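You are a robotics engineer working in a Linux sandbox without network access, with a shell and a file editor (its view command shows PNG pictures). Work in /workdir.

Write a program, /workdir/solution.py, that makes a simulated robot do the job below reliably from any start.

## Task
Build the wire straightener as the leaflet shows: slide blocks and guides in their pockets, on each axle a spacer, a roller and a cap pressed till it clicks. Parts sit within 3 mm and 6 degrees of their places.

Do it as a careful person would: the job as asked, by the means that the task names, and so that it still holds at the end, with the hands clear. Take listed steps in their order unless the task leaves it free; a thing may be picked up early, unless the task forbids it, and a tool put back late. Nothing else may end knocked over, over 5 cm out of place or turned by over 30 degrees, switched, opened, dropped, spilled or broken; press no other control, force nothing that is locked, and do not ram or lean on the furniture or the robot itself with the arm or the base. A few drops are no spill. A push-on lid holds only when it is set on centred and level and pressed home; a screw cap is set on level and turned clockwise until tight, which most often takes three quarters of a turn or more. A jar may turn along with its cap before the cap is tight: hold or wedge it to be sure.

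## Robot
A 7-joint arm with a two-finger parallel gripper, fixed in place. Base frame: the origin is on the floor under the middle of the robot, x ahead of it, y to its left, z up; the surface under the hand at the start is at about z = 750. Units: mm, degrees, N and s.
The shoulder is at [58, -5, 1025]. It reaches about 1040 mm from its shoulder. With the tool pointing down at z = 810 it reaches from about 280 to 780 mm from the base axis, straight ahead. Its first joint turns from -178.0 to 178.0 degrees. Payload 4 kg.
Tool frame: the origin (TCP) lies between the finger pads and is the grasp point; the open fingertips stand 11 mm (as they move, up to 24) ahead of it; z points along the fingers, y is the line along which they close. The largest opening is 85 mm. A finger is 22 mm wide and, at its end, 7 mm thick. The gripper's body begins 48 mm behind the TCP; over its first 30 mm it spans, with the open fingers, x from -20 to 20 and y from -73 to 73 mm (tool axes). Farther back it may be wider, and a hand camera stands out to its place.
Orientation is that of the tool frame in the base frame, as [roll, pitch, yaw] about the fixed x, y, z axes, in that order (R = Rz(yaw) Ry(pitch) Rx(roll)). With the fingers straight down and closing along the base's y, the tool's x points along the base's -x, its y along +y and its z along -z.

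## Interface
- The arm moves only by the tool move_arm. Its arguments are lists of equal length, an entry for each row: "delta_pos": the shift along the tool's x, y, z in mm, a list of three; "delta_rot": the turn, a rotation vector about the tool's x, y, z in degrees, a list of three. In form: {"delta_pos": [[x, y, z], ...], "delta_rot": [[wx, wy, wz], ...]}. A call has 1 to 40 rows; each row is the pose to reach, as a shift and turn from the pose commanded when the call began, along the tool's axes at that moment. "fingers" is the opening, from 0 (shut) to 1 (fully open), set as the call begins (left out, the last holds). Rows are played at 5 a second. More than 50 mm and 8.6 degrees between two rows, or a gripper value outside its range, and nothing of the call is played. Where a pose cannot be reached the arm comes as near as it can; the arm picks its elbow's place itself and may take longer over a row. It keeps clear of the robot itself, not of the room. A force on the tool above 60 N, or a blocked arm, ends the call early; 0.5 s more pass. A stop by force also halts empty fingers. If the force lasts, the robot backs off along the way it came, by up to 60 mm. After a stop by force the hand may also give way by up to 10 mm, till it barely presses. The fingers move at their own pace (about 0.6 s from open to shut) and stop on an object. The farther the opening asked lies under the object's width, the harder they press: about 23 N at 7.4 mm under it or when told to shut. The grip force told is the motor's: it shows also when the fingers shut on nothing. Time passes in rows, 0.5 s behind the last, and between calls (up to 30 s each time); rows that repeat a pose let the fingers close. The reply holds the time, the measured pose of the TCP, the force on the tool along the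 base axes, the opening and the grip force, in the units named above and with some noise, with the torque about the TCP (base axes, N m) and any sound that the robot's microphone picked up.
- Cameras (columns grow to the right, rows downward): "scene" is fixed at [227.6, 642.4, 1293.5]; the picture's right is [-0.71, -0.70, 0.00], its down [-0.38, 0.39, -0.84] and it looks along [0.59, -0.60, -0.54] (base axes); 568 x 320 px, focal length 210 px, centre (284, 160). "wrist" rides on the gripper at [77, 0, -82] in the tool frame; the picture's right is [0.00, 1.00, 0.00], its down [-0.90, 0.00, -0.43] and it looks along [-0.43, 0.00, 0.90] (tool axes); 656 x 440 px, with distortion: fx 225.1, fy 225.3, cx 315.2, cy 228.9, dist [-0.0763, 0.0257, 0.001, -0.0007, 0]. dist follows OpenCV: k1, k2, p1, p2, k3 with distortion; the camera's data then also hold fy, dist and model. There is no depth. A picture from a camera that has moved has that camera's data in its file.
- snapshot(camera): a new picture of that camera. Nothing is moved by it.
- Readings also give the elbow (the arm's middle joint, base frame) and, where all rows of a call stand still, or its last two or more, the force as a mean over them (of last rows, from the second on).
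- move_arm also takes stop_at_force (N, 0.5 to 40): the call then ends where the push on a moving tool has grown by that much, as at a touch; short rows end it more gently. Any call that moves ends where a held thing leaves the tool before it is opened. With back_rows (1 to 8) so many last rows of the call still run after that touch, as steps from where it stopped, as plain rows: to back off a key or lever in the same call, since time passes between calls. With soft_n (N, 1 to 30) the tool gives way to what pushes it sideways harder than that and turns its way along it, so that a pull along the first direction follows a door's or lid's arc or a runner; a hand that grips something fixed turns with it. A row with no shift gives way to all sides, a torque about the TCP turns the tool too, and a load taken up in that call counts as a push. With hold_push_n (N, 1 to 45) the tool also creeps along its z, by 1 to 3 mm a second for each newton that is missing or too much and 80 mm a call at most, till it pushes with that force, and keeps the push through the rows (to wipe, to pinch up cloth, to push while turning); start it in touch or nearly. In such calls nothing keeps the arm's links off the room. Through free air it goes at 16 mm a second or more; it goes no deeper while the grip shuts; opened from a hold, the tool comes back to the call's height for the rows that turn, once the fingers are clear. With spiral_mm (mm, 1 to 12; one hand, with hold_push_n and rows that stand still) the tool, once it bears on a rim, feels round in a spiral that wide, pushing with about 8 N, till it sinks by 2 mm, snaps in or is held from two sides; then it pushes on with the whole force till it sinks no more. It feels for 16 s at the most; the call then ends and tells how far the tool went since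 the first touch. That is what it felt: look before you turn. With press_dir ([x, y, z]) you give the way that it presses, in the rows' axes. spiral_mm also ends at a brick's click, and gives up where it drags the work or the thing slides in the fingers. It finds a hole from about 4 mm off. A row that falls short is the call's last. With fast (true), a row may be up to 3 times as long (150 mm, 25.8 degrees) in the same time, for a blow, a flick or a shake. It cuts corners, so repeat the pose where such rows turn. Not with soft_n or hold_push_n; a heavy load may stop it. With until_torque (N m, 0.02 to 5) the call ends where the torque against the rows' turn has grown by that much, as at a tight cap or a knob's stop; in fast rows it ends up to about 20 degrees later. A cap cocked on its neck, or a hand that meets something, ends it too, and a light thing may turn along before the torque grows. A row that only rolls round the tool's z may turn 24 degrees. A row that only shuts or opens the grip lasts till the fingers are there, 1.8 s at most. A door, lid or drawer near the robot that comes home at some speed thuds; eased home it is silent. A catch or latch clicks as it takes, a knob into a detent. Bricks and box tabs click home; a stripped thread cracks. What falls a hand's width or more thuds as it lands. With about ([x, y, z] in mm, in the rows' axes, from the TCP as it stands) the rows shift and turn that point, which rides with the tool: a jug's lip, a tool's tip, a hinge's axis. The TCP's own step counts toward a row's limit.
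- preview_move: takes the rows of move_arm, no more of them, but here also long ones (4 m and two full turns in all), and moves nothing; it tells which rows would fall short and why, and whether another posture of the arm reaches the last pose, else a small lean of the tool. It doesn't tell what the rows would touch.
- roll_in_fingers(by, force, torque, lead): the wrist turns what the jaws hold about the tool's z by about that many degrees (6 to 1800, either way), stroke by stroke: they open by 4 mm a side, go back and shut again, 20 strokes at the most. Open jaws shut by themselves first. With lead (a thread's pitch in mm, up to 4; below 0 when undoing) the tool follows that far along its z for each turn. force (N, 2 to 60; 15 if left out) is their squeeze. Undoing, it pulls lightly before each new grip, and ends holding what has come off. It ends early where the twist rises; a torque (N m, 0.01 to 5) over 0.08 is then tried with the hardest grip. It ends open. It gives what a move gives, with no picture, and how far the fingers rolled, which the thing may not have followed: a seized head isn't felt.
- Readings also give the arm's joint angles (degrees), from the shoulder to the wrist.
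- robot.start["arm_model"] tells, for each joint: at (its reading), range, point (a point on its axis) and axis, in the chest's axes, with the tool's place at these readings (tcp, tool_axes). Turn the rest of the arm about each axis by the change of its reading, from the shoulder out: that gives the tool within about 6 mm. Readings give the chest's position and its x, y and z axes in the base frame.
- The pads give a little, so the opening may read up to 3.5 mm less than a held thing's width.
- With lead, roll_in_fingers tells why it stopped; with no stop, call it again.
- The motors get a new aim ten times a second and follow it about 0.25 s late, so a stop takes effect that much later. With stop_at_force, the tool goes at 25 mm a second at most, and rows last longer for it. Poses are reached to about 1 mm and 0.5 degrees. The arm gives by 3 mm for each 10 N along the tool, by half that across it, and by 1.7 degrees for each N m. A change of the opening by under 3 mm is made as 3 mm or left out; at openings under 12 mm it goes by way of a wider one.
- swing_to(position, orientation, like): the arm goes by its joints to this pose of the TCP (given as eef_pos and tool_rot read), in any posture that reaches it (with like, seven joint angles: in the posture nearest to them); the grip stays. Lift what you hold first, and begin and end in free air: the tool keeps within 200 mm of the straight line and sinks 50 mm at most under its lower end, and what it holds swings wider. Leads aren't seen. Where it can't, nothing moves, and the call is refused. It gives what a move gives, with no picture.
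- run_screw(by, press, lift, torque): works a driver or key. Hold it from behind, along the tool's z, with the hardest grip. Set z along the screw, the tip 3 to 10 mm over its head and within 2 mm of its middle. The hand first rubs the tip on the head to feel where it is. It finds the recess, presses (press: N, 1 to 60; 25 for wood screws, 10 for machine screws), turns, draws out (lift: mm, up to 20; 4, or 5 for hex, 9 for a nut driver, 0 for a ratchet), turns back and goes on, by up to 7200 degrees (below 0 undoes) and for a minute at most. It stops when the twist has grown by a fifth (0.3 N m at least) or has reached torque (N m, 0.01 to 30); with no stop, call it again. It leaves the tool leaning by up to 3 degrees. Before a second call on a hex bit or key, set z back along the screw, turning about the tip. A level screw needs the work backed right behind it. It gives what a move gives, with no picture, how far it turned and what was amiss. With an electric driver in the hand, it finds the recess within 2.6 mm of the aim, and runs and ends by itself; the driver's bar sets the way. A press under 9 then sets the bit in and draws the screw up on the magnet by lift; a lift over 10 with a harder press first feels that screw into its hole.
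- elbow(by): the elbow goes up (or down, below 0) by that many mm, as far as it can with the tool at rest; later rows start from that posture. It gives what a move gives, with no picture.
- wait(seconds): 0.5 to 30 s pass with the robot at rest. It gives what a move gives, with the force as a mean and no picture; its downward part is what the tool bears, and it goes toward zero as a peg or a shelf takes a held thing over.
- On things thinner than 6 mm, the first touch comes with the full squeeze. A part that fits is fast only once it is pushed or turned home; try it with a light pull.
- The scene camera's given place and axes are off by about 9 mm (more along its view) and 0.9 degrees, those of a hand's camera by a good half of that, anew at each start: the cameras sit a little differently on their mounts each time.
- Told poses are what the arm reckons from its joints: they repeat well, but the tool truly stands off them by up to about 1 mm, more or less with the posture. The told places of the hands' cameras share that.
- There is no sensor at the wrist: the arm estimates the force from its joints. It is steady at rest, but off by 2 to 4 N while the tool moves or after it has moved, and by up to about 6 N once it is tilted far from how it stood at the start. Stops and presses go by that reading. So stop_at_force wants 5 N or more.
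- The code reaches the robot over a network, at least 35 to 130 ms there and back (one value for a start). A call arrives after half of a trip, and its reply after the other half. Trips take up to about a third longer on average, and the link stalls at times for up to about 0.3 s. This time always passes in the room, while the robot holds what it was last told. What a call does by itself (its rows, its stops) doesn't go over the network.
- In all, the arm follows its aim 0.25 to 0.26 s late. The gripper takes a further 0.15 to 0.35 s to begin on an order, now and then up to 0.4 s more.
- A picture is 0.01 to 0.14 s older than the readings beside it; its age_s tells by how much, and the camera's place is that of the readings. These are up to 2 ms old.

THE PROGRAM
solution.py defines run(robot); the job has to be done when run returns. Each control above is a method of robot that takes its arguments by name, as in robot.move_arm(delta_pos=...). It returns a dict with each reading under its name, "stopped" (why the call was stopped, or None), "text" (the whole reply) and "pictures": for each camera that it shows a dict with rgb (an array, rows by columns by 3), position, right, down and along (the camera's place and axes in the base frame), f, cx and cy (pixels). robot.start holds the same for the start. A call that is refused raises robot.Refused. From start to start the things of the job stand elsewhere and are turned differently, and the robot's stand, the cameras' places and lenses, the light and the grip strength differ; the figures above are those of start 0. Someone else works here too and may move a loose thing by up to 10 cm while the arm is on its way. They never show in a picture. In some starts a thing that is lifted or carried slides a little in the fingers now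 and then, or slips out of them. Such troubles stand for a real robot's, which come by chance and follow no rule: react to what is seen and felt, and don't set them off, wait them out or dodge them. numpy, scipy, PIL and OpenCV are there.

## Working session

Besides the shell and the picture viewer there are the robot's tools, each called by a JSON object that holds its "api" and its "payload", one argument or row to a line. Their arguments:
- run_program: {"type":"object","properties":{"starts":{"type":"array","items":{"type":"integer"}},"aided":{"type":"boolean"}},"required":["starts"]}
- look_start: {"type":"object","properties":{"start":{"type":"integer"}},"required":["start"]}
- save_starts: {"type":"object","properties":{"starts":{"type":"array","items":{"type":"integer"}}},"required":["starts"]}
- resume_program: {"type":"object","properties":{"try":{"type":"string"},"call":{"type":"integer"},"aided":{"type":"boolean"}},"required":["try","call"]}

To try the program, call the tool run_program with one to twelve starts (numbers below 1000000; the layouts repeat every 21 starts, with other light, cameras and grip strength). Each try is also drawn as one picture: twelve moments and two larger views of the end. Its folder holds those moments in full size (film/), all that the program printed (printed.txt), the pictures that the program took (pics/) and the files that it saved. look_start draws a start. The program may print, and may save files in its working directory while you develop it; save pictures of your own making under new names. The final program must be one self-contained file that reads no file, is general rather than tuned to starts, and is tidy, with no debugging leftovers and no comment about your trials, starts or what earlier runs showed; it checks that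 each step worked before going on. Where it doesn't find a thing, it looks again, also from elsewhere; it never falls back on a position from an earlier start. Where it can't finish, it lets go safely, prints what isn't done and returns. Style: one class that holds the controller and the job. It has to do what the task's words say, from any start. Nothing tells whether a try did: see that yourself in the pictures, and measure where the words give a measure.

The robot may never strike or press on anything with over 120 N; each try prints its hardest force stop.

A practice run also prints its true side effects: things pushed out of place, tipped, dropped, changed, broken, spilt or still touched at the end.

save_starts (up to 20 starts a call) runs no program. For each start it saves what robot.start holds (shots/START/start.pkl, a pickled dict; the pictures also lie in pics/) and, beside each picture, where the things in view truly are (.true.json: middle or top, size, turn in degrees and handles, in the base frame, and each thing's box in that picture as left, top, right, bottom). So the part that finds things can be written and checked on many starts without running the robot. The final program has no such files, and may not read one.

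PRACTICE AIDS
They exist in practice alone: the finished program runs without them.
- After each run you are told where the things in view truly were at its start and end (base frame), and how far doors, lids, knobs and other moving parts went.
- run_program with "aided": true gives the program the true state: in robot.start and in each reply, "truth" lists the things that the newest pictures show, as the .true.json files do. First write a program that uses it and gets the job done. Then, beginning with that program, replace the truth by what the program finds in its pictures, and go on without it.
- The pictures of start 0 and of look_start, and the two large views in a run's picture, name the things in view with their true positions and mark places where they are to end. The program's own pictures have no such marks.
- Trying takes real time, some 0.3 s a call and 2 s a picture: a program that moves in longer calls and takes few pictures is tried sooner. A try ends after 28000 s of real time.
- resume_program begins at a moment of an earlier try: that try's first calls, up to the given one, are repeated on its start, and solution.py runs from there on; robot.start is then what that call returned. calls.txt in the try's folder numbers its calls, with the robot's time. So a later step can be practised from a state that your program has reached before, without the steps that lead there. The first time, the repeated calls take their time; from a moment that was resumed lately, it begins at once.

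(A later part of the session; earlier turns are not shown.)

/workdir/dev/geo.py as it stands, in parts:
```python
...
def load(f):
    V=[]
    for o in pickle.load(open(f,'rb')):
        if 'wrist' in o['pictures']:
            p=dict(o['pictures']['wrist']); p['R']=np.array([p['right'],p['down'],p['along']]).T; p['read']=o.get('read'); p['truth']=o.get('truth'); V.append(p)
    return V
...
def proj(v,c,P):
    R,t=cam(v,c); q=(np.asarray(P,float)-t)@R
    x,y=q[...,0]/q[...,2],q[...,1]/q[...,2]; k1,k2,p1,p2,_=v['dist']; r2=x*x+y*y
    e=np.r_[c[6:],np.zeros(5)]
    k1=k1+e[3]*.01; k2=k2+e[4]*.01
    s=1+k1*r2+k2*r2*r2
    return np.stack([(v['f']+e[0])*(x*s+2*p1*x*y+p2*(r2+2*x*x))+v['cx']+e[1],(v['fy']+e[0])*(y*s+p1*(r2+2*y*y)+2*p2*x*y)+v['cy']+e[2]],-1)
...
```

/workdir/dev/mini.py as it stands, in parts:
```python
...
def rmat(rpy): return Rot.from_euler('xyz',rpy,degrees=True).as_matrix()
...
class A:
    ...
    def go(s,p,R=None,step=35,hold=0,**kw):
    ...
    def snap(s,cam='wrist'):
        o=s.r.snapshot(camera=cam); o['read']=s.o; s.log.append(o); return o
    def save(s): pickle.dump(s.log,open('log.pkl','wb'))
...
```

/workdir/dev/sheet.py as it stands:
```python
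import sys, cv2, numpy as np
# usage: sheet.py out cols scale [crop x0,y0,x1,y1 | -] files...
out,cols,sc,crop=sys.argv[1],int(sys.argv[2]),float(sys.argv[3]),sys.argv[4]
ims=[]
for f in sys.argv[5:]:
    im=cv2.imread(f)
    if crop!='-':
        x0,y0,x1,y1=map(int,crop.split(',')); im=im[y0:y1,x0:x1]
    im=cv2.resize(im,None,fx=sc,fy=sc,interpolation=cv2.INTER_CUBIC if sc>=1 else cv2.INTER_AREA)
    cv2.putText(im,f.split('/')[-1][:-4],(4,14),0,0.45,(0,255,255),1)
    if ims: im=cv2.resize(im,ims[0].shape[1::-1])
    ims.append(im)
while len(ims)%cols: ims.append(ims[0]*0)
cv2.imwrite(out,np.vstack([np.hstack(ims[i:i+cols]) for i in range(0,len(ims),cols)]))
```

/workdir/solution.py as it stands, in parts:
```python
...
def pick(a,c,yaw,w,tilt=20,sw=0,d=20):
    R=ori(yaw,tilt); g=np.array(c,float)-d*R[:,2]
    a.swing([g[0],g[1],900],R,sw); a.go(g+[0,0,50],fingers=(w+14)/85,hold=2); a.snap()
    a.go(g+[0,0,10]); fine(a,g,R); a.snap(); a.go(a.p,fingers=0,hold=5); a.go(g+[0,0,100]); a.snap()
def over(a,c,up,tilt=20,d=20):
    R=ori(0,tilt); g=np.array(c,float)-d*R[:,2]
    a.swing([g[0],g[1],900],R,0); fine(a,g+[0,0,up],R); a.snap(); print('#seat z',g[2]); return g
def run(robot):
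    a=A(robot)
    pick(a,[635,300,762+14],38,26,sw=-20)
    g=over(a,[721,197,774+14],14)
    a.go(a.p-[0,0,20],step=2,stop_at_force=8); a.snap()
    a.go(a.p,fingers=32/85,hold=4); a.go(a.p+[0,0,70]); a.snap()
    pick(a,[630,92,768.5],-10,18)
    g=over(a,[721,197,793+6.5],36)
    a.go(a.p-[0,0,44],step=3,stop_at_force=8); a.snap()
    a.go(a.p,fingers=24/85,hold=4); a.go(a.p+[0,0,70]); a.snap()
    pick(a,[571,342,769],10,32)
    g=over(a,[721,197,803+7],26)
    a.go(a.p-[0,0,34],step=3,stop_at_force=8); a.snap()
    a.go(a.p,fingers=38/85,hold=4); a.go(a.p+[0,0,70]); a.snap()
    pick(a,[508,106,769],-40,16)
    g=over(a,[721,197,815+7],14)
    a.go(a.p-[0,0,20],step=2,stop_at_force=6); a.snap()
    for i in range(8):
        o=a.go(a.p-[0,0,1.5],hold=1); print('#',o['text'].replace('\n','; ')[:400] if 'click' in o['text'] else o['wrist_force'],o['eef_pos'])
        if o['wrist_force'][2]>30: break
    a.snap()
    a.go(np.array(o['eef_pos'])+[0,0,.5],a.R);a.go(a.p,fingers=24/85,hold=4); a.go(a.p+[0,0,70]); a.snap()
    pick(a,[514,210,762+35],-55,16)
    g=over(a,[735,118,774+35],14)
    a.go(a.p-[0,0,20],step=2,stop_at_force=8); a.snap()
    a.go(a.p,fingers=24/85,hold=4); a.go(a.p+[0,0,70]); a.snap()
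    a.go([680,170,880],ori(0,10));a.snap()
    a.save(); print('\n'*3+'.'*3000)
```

View /tmp/a.png

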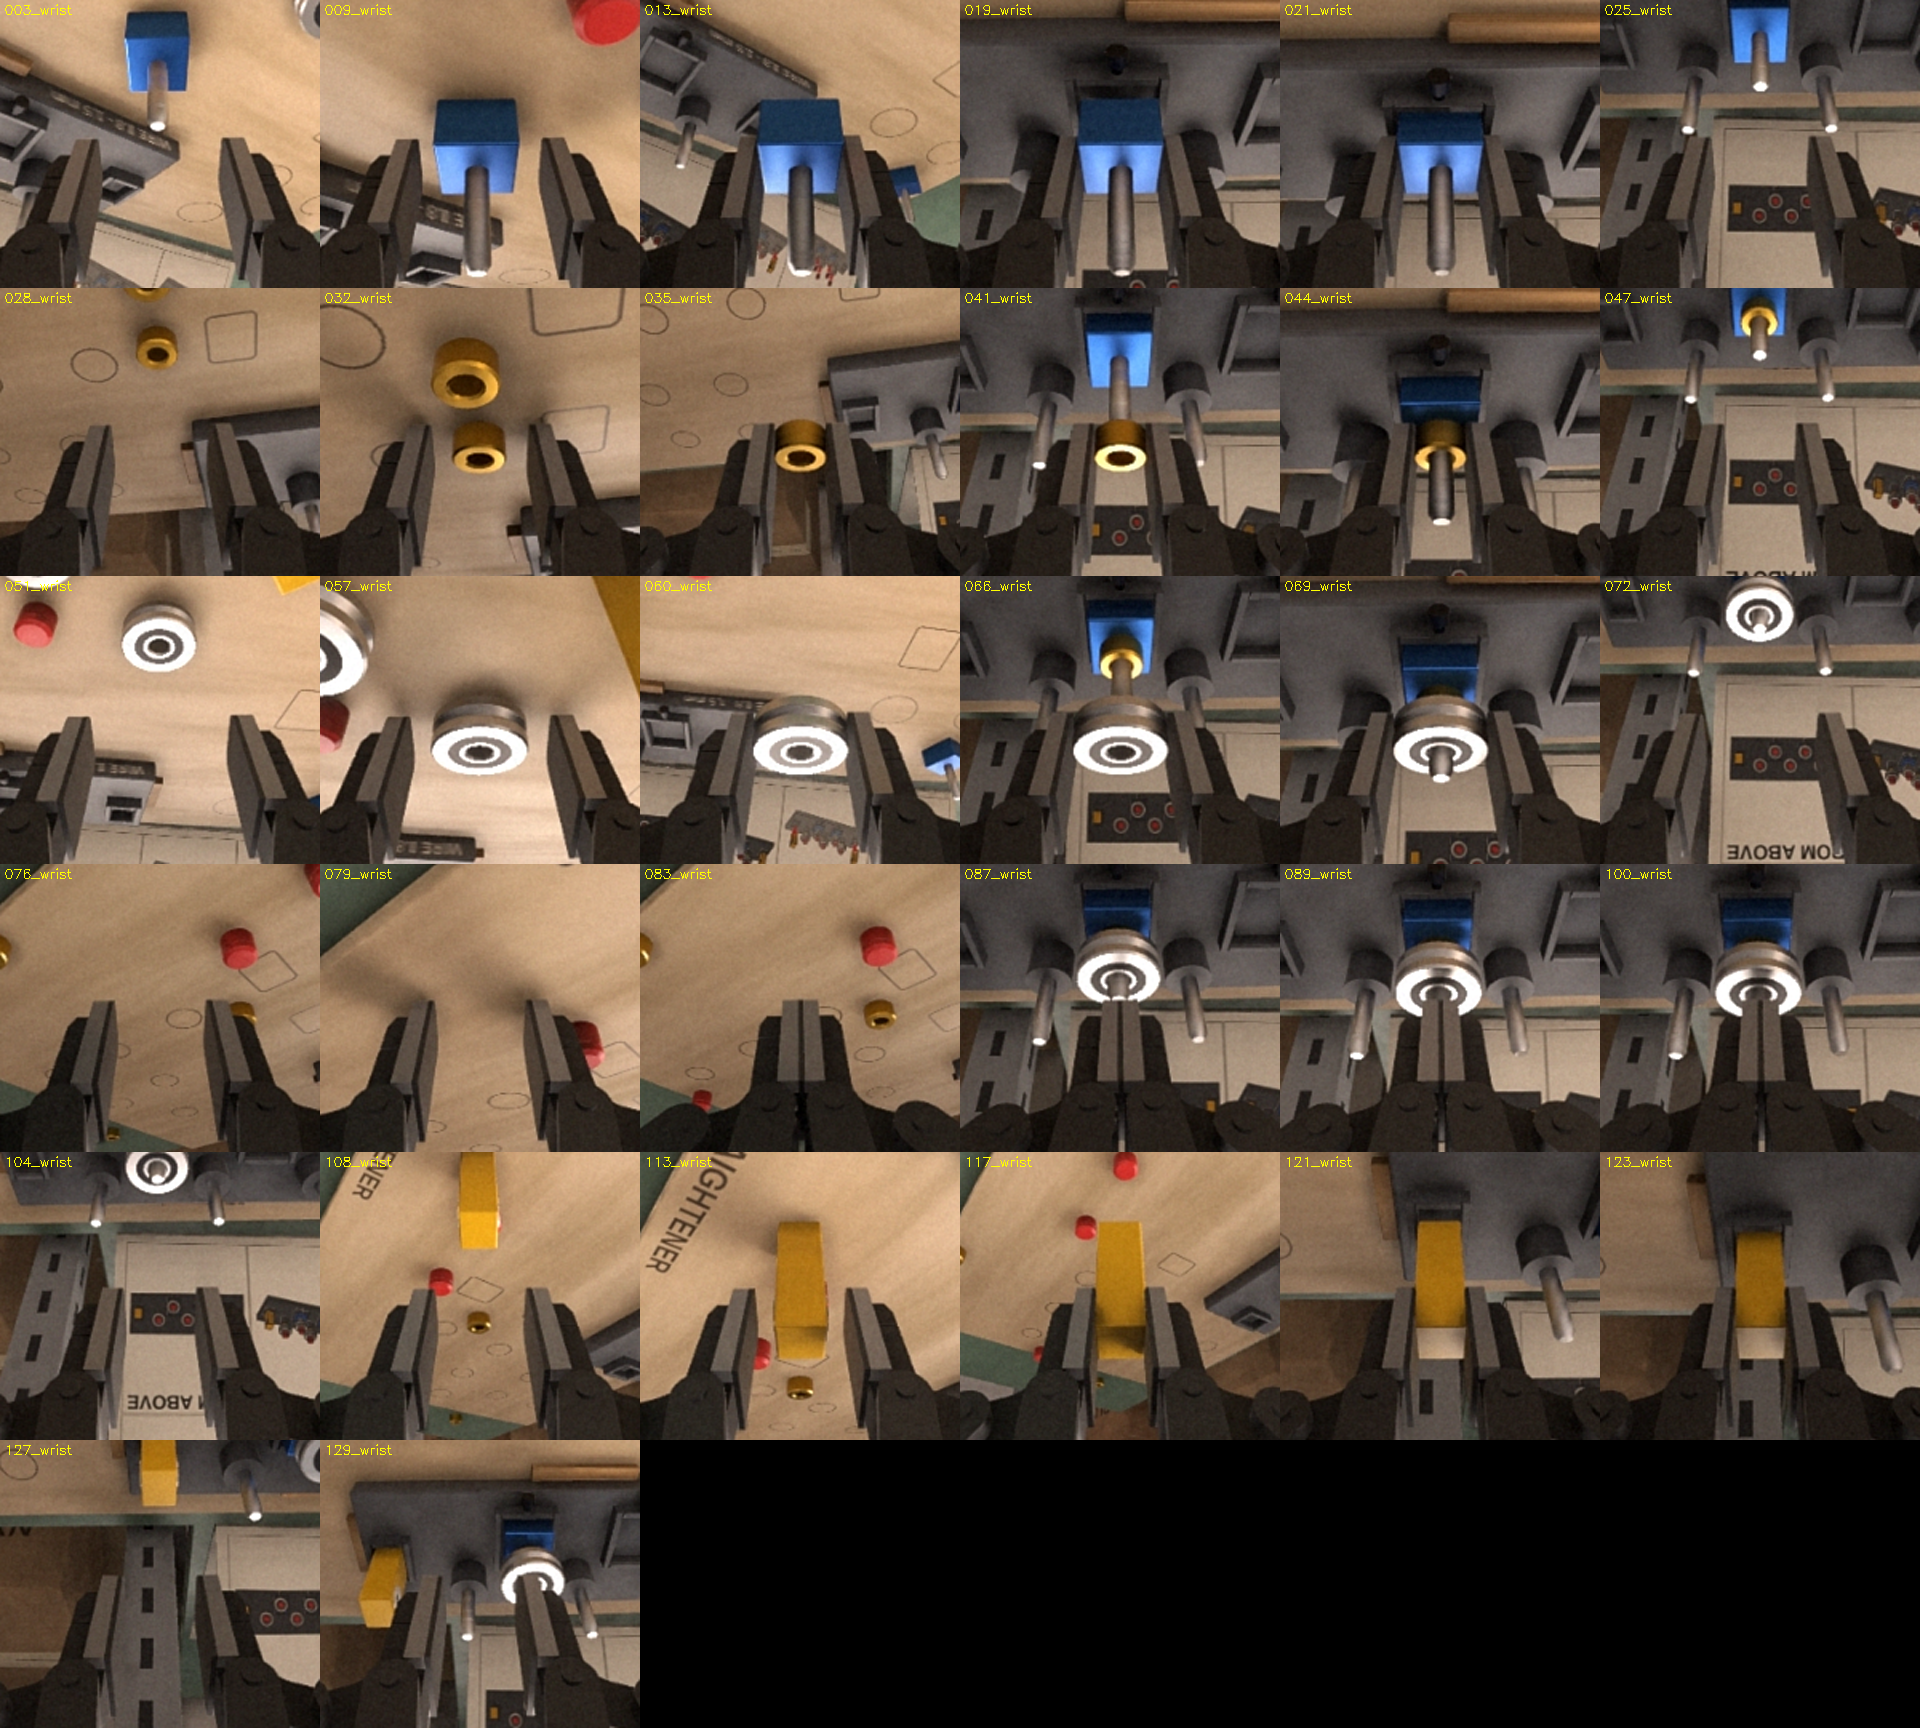

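```bash
cd /workdir; python3 - <<'EOF'
s=open('solution.py').read()
s=s[:s.index('def run(')]+'''def run(robot):
    a=A(robot)
    a.go(a.p+[-50,0,30])
    pick(a,[606,-84,769],-40,16)
    g=over(a,[721,197,816+7],14)
    a.go(a.p-[0,0,20],step=2,stop_at_force=6); a.snap()
    d=(a.R.T@[0,0,-1]).tolist()
    for f in [10,15,20,25,30]:
        o=a.go(a.p,hold=4,hold_push_n=f,press_dir=d); print('#',o['text'].replace('\\n','; ')[:700]); a.snap()
        if 'click' in o['text']: break
    a.go(a.p+[0,0,1]);a.go(a.p+[0,0,4],step=1,stop_at_force=5);a.go(a.p,fingers=24/85,hold=4); a.go(a.p+[0,0,70]); a.snap()
    pick(a,[572,290,769],10,16)
    g=over(a,[749+2.5,230-1.5,816+7],12)
    a.go(a.p-[0,0,20],step=2,stop_at_force=6); a.snap()
    o=a.go(a.p,hold=4,hold_push_n=25,press_dir=d,spiral_mm=4); print('#',o['text'].replace('\\n','; ')[:900]); a.snap()
    a.go(a.p,fingers=24/85,hold=4); a.go(a.p+[0,0,70]); a.snap()
    a.save()
'''
open('solution.py','w').write(s)
EOF
sed -i 's/^        print(.go.,/        print("go",/' dev/mini.py
```

```text
(no output)
```

{"api": "resume_program", "payload": {
  "try": "005_start0",
  "call": 108,
  "aided": true
}}

```text
start 0: the program ran to its end; ended at 185 s after 55 calls; force stops 0; side effects: none; picture: runs/006_start0/film.png
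truly, at the start (base frame, mm): blue slide block middle [741.0, 508.0, 786.0], turned 60.0 degrees; blue slide block middle [635.0, 300.0, 786.0], turned 128.0 degrees; yellow wire guide middle [503.0, 368.0, 784.0], turned -139.0 degrees; yellow wire guide middle [514.0, 210.0, 784.0], turned -145.0 degrees; brass spacer middle [594.0, 95.0, 767.0], turned -166.0 degrees; grooved steel roller middle [483.0, 421.0, 768.0], turned -8.0 degrees; brass spacer middle [366.0, -24.0, 755.0], turned -26.0 degrees; grooved steel roller middle [533.0, 292.0, 768.0], turned 81.0 degrees; brass spacer middle [723.0, -146.0, 755.0], turned 30.0 degrees; grooved steel roller middle [599.0, 582.0, 756.0], turned -97.0 degrees; brass spacer middle [469.0, 35.0, 767.0], turned 105.0 degrees; grooved steel roller middle [571.0, 342.0, 768.0], turned -103.0 degrees; brass spacer middle [630.0, 92.0, 767.0], turned 10.0 degrees; grooved steel roller middle [509.0, 548.0, 768.0], turned -178.0 degrees; red axle cap middle [508.0, 106.0, 768.0], turned 92.0 degrees; red axle cap middle [606.0, -84.0, 768.0], turned -53.0 degrees
truly, at the end (base frame, mm): blue slide block middle [741.0, 508.0, 786.0], turned 60.0 degrees; blue slide block middle [722.0, 198.0, 800.0], turned 90.0 degrees; yellow wire guide middle [503.0, 368.0, 784.0], turned -139.0 degrees; yellow wire guide middle [736.0, 119.0, 798.0], turned -90.0 degrees; grooved steel roller middle [483.0, 421.0, 768.0], turned -8.0 degrees; grooved steel roller middle [533.0, 292.0, 768.0], turned 81.0 degrees; grooved steel roller middle [599.0, 582.0, 756.0], turned -97.0 degrees; grooved steel roller middle [722.0, 197.0, 810.0], turned -113.0 degrees; grooved steel roller middle [509.0, 548.0, 768.0], turned -178.0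 degrees; red axle cap middle [722.0, 198.0, 823.0], turned -13.0 degrees; red axle cap middle [750.0, 230.0, 823.0], turned -15.0 degrees; straightener bed middle [736.0, 230.0, 793.0], turned -90.0 degrees; straightener kit board middle [635.0, 230.0, 759.0], turned -90.0 degrees; straightener leaflet middle [937.0, 367.0, 883.0], turned -93.0 degrees
.  51.  -0.  58.   9.  53. 154.] -> [744.3, 228.6, 899.5] [179.9, 20.1, -180.0] q [20.0, 50.5, -3.2, 58.7, 12.1, 52.5, 152.5] F [1.4, 0.2, 0.0] t 171.4 None real 3.3 []
go [744.7 228.5 853.8] {} -> [744.6, 228.5, 853.5] [179.9, 20.2, -180.0] F [-0.7, -2.1, 2.5] w 15.6 23.6 q [20.1, 53.2, -3.0, 61.9, 13.1, 46.7, 151.1] t 172.6 None {}
#seat z 841.7938524157182
go [744.7 228.5 833.8] {'stop_at_force': 6} -> [744.3, 229.1, 843.1] [179.9, 20.1, -180.0] F [-1.3, 0.4, 1.8] w 15.6 22.6 q [20.8, 53.8, -1.4, 62.5, 11.6, 45.3, 151.8] t 175.3 stopped in row 10: the force on the tool changed by as much as was asked; the commanded pose now lies on the row's line, as far along as the tool got {'stopped in row 10': "the force on the tool changed by as much as was asked; the commanded pose now lies on the row's line, as far along as the tool got"}
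go [744.3 229.1 843.1] {'hold_push_n': 25, 'press_dir': [0.34529819899853464, 0.0032759519980731532, 0.9384873051388999], 'spiral_mm': 4} -> [744.4, 229.6, 835.0] [-179.8, 21.9, 179.9] F [2.2, -0.7, 2.1] w 15.1 22.5 q [21.6, 53.7, -0.8, 65.2, 13.4, 41.6, 149.4] t 181.7 stopped in row 5: it sank and bears again, or is held from two sides; the commanded pose is now the measured one {'mean force': [-3.41, -0.33, 10.33], 'the tool went since the first touch': [0.1, 0.4, -7.8], 'heard': 'snap', 'stopped in row 5': 'it sank and bears again, or is held from two sides; the commanded pose is now the measured one'}
# time_s: 181.7; eef_pos: [744.4, 229.6, 835.0]; tool_rot: [-179.8, 21.9, 179.9]; wrist_force: [2.2, -0.7, 2.1]; mean force: [-3.41, -0.33, 10.33]; wrist_torque: [0.43, 0.23, -0.03]; grip_width: 15.1; finger_force: 22.5; joint angles: [21.6, 53.7, -0.8, 65.2, 13.4, 41.6, 149.4]; elbow: [377.0, 120.0, 1274.1]; joints allow a turn about the tool's z of: [360.0, -50.0]; the tool went since the first touch: [0.1, 0.4, -7.8]; chest position: [0.3, 0.1, 1024.8]; chest axes: [[1.0, 0.0, 0.0], [0.0, 1.0, 0.0], [0.0, 0.0, 1.0]]; heard: snap; stopped in row 5: it sank and bears again, or is held from two sides; the commanded pose is now the measured one
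go [744.4 229.6 835. ] {'fingers': 0.2823529411764706} -> [744.4, 229.6, 834.9] [-179.8, 21.9, 179.9] F [2.7, -1.0, 2.0] w 24.8 0.1 q [21.6, 53.7, -0.8, 65.2, 13.4, 41.6, 149.4] t 183.8 None {'mean force': [2.57, -0.92, 2.03]}
go [744.4 229.6 905. ] {} -> [744.8, 229.7, 905.5] [-179.8, 21.9, 179.9] F [2.2, 0.0, 1.1] w 24.8 0.0 q [20.8, 49.3, -2.6, 60.6, 13.3, 50.5, 151.0] t 185.1 None {}
```

```bash
cd /workdir; d=$(ls -d runs/* | tail -1); cat $d/printed.txt | sed "s/{'mean force.*//; s/ q \[.*\] t/ t/; s/: the force on.*//; s/joint angles.*chest axes//" | grep -E "stop_at|'fingers': 0}|^#" | cut -c1-460 | head -12; cd $d/pics;  python3 ../../../dev/sheet.py /tmp/a.png 6 1.6 215,180,415,360 $(ls *wrist.png | tail -n +2)
```

```text
go [600.6 -79.5 787.7] {'fingers': 0} -> [600.6, -79.2, 788.5] [-179.9, 20.0, 139.8] F [1.0, -0.5, 2.7] w 15.6 22.5 t 134.4 None 
#seat z 841.7938524157182
go [713.7 197.  836.2] {'stop_at_force': 6} -> [713.7, 197.2, 843.4] [-179.8, 20.2, -179.8] F [-0.4, -0.1, 2.1] w 15.6 22.9 t 143.8 stopped in row 11
# time_s: 145.4; eef_pos: [714.1, 197.4, 842.9]; tool_rot: [-179.9, 20.5, -179.9]; wrist_force: [-3.9, -1.0, 10.1]; mean force: [-2.94, -0.79, 8.07]; wrist_torque: [0.22, -0.22, 0.09]; grip_width: 15.6; finger_force: 22.7; : [[1.0, 0.0, 0.0003], [0.0, 1.0, 0.0001], [-0.0003, -0.0001, 1.0]]
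# time_s: 147.1; eef_pos: [713.6, 197.1, 841.8]; tool_rot: [-179.9, 20.6, -179.9]; wrist_force: [-4.8, -1.5, 15.5]; mean force: [-4.42, -1.22, 14.04]; wrist_torque: [0.17, -0.03, 0.07]; grip_width: 15.6; finger_force: 22.7; : [[1.0, 0.0, 0.0004], [0.0, 1.0, 0.0001], [-0.0004, -0.0001, 1.0]]; heard: snap
# time_s: 148.7; eef_pos: [713.9, 197.2, 841.8]; tool_rot: [-179.9, 20.4, 180.0]; wrist_force: [-7.1, -2.0, 20.2]; mean force: [-6.42, -1.96, 18.83]; wrist_torque: [0.13, 0.05, 0.07]; grip_width: 15.6; finger_force: 23.2; : [[1.0, 0.0, 0.0006], [0.0, 1.0, 0.0002], [-0.0006, -0.0002, 1.0]]
# time_s: 150.3; eef_pos: [714.0, 197.2, 841.7]; tool_rot: [-179.9, 20.5, -180.0]; wrist_force: [-9.4, -2.8, 25.2]; mean force: [-8.89, -2.71, 23.99]; wrist_torque: [0.11, 0.14, 0.06]; grip_width: 15.6; finger_force: 22.5; : [[1.0, 0.0, 0.0008], [0.0, 1.0, 0.0002], [-0.0008, -0.0002, 1.0]]
# time_s: 152.0; eef_pos: [714.2, 197.2, 841.6]; tool_rot: [180.0, 20.6, 180.0]; wrist_force: [-11.7, -3.6, 30.4]; mean force: [-11.24, -3.44, 29.0]; wrist_torque: [0.07, 0.21, 0.05]; grip_width: 15.6; finger_force: 23.0; : [[1.0, 0.0, 0.001], [0.0, 1.0, 0.0003], [-0.001, -0.0003, 1.0]]
go [714.2 197.2 846.6] {'stop_at_force': 5} -> [714.3, 197.2, 841.7] [-180.0, 20.5, 180.0] F [-8.0, -2.8, 23.8] w 15.6 22.8 t 154.4 None {}
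go [565.4 288.9 787.7] {'fingers': 0} -> [565.7, 289.1, 788.2] [180.0, 19.9, -170.2] F [1.3, 0.0, 3.1] w 15.6 23.4 t 167.8 None 
#seat z 841.7938524157182
go [744.7 228.5 833.8] {'stop_at_force': 6} -> [744.3, 229.1, 843.1] [179.9, 20.1, -180.0] F [-1.3, 0.4, 1.8] w 15.6 22.6 t 175.3 stopped in row 10
```

View /tmp/a.png

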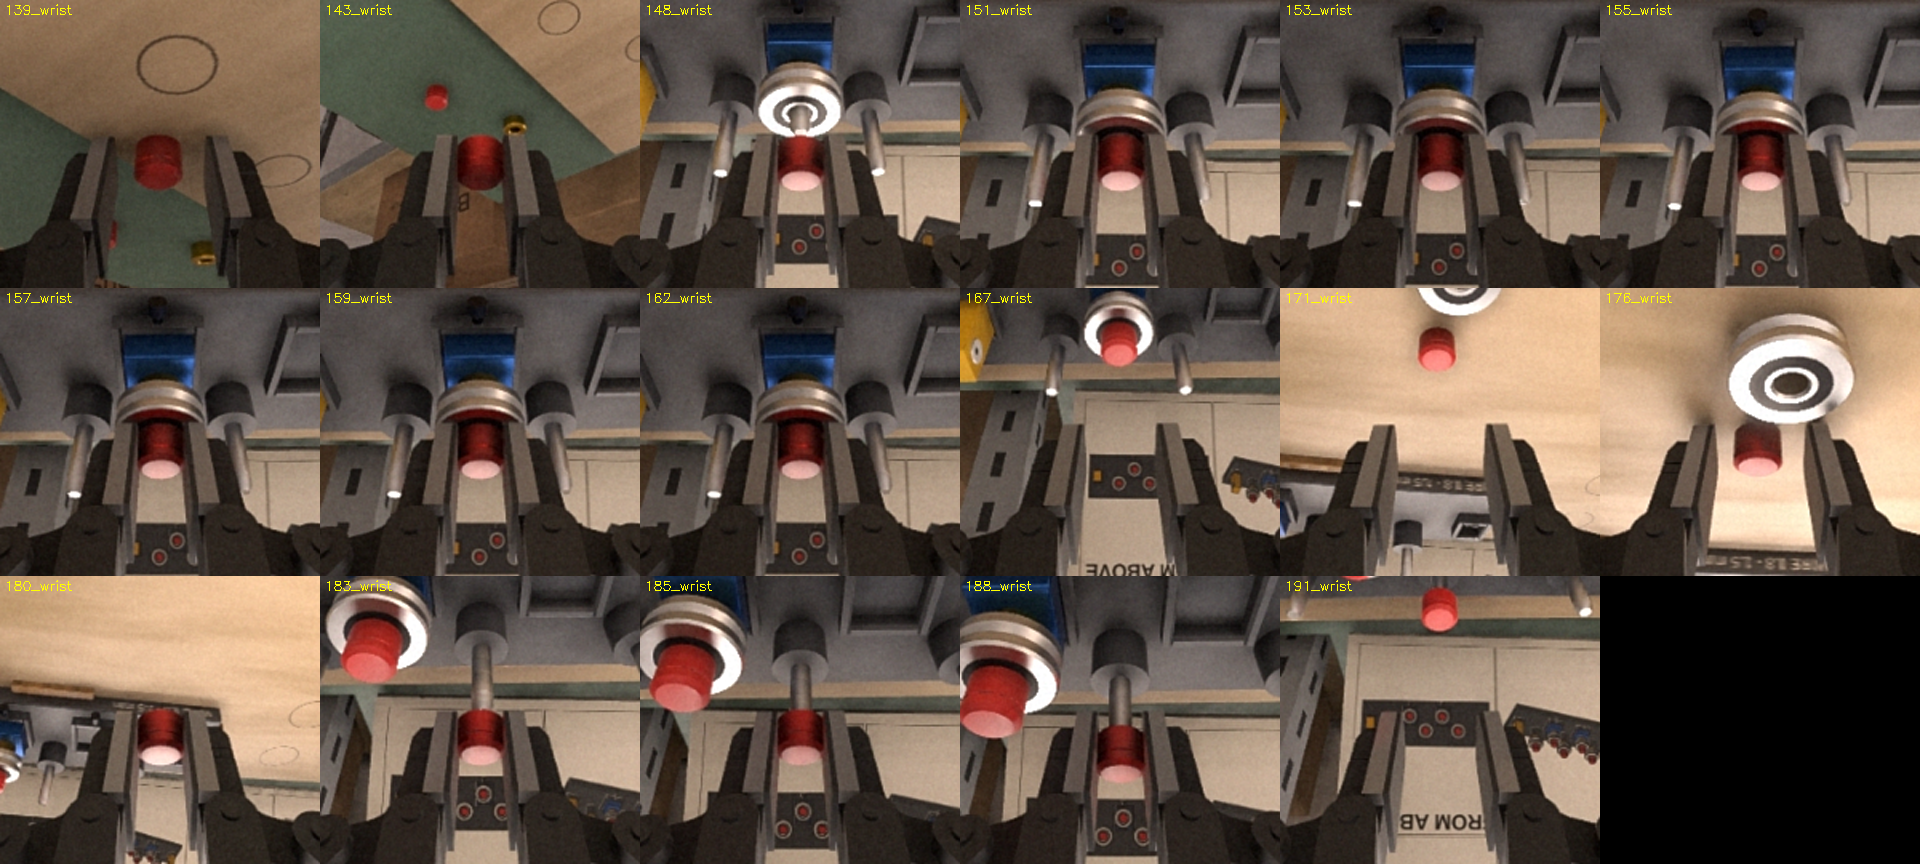

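```bash
cd /workdir
cat > dev/fing.py <<'EOF'
import sys; sys.path.insert(0,'/workdir/dev')
from geo import *
V=load('runs/003_start0/log.pkl')
c=pickle.load(open('/tmp/c.pkl','rb'))[0][1:]
def boxes(w):
    h=w/2;t=np.interp(w,[0,17,34,51,68,85],[23.9,24.1,23.1,20.6,16.6,10.7])
    B=[]
    for s in (-1,1):
        B.append([(x,s*y,z) for x in(-11,11) for y in (h,h+7.3) for z in (t,t-37.5)])
        B.append([(x,s*y,z) for x in(-7,7) for y,z in ((h+7,t-9),(h+12,t-11),(h+17,t-38),(h+7,t-38))])
        B.append([(x,s*y,z) for x in(-14,14) for y,z in ((h+7,t-33),(h+26,t-38),(h+30,t-60),(h,t-60))])
    B.append([(x,y,z) for x in (-20,20) for y in(-65,65) for z in(-48,-78)])
    return np.array(B,float)
out=[]
for v in (V[19],V[21],V[23],V[24]):
    S=2;im=cv2.resize((255*(v['rgb'][240:,100:540,::-1]/255)**.6).astype(np.uint8),None,fx=S,fy=S,interpolation=cv2.INTER_CUBIC)
    R=rmat(v['read']['tool_rot']);p=np.array(v['read']['eef_pos'])
    for b in boxes(v['read']['grip_width']):
        uv=(proj(v,c,b@R.T+p)-[100,240]+.5)*S-.5
        cv2.polylines(im,[cv2.convexHull((uv*16).astype(np.int32))],True,(0,255,0),1,cv2.LINE_AA,4)
    out.append(im)
cv2.imwrite('/tmp/a.png',np.vstack([np.hstack(out[:2]),np.hstack(out[2:])]))
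EOF
python3 dev/fing.py
```

```text
(no output)
```

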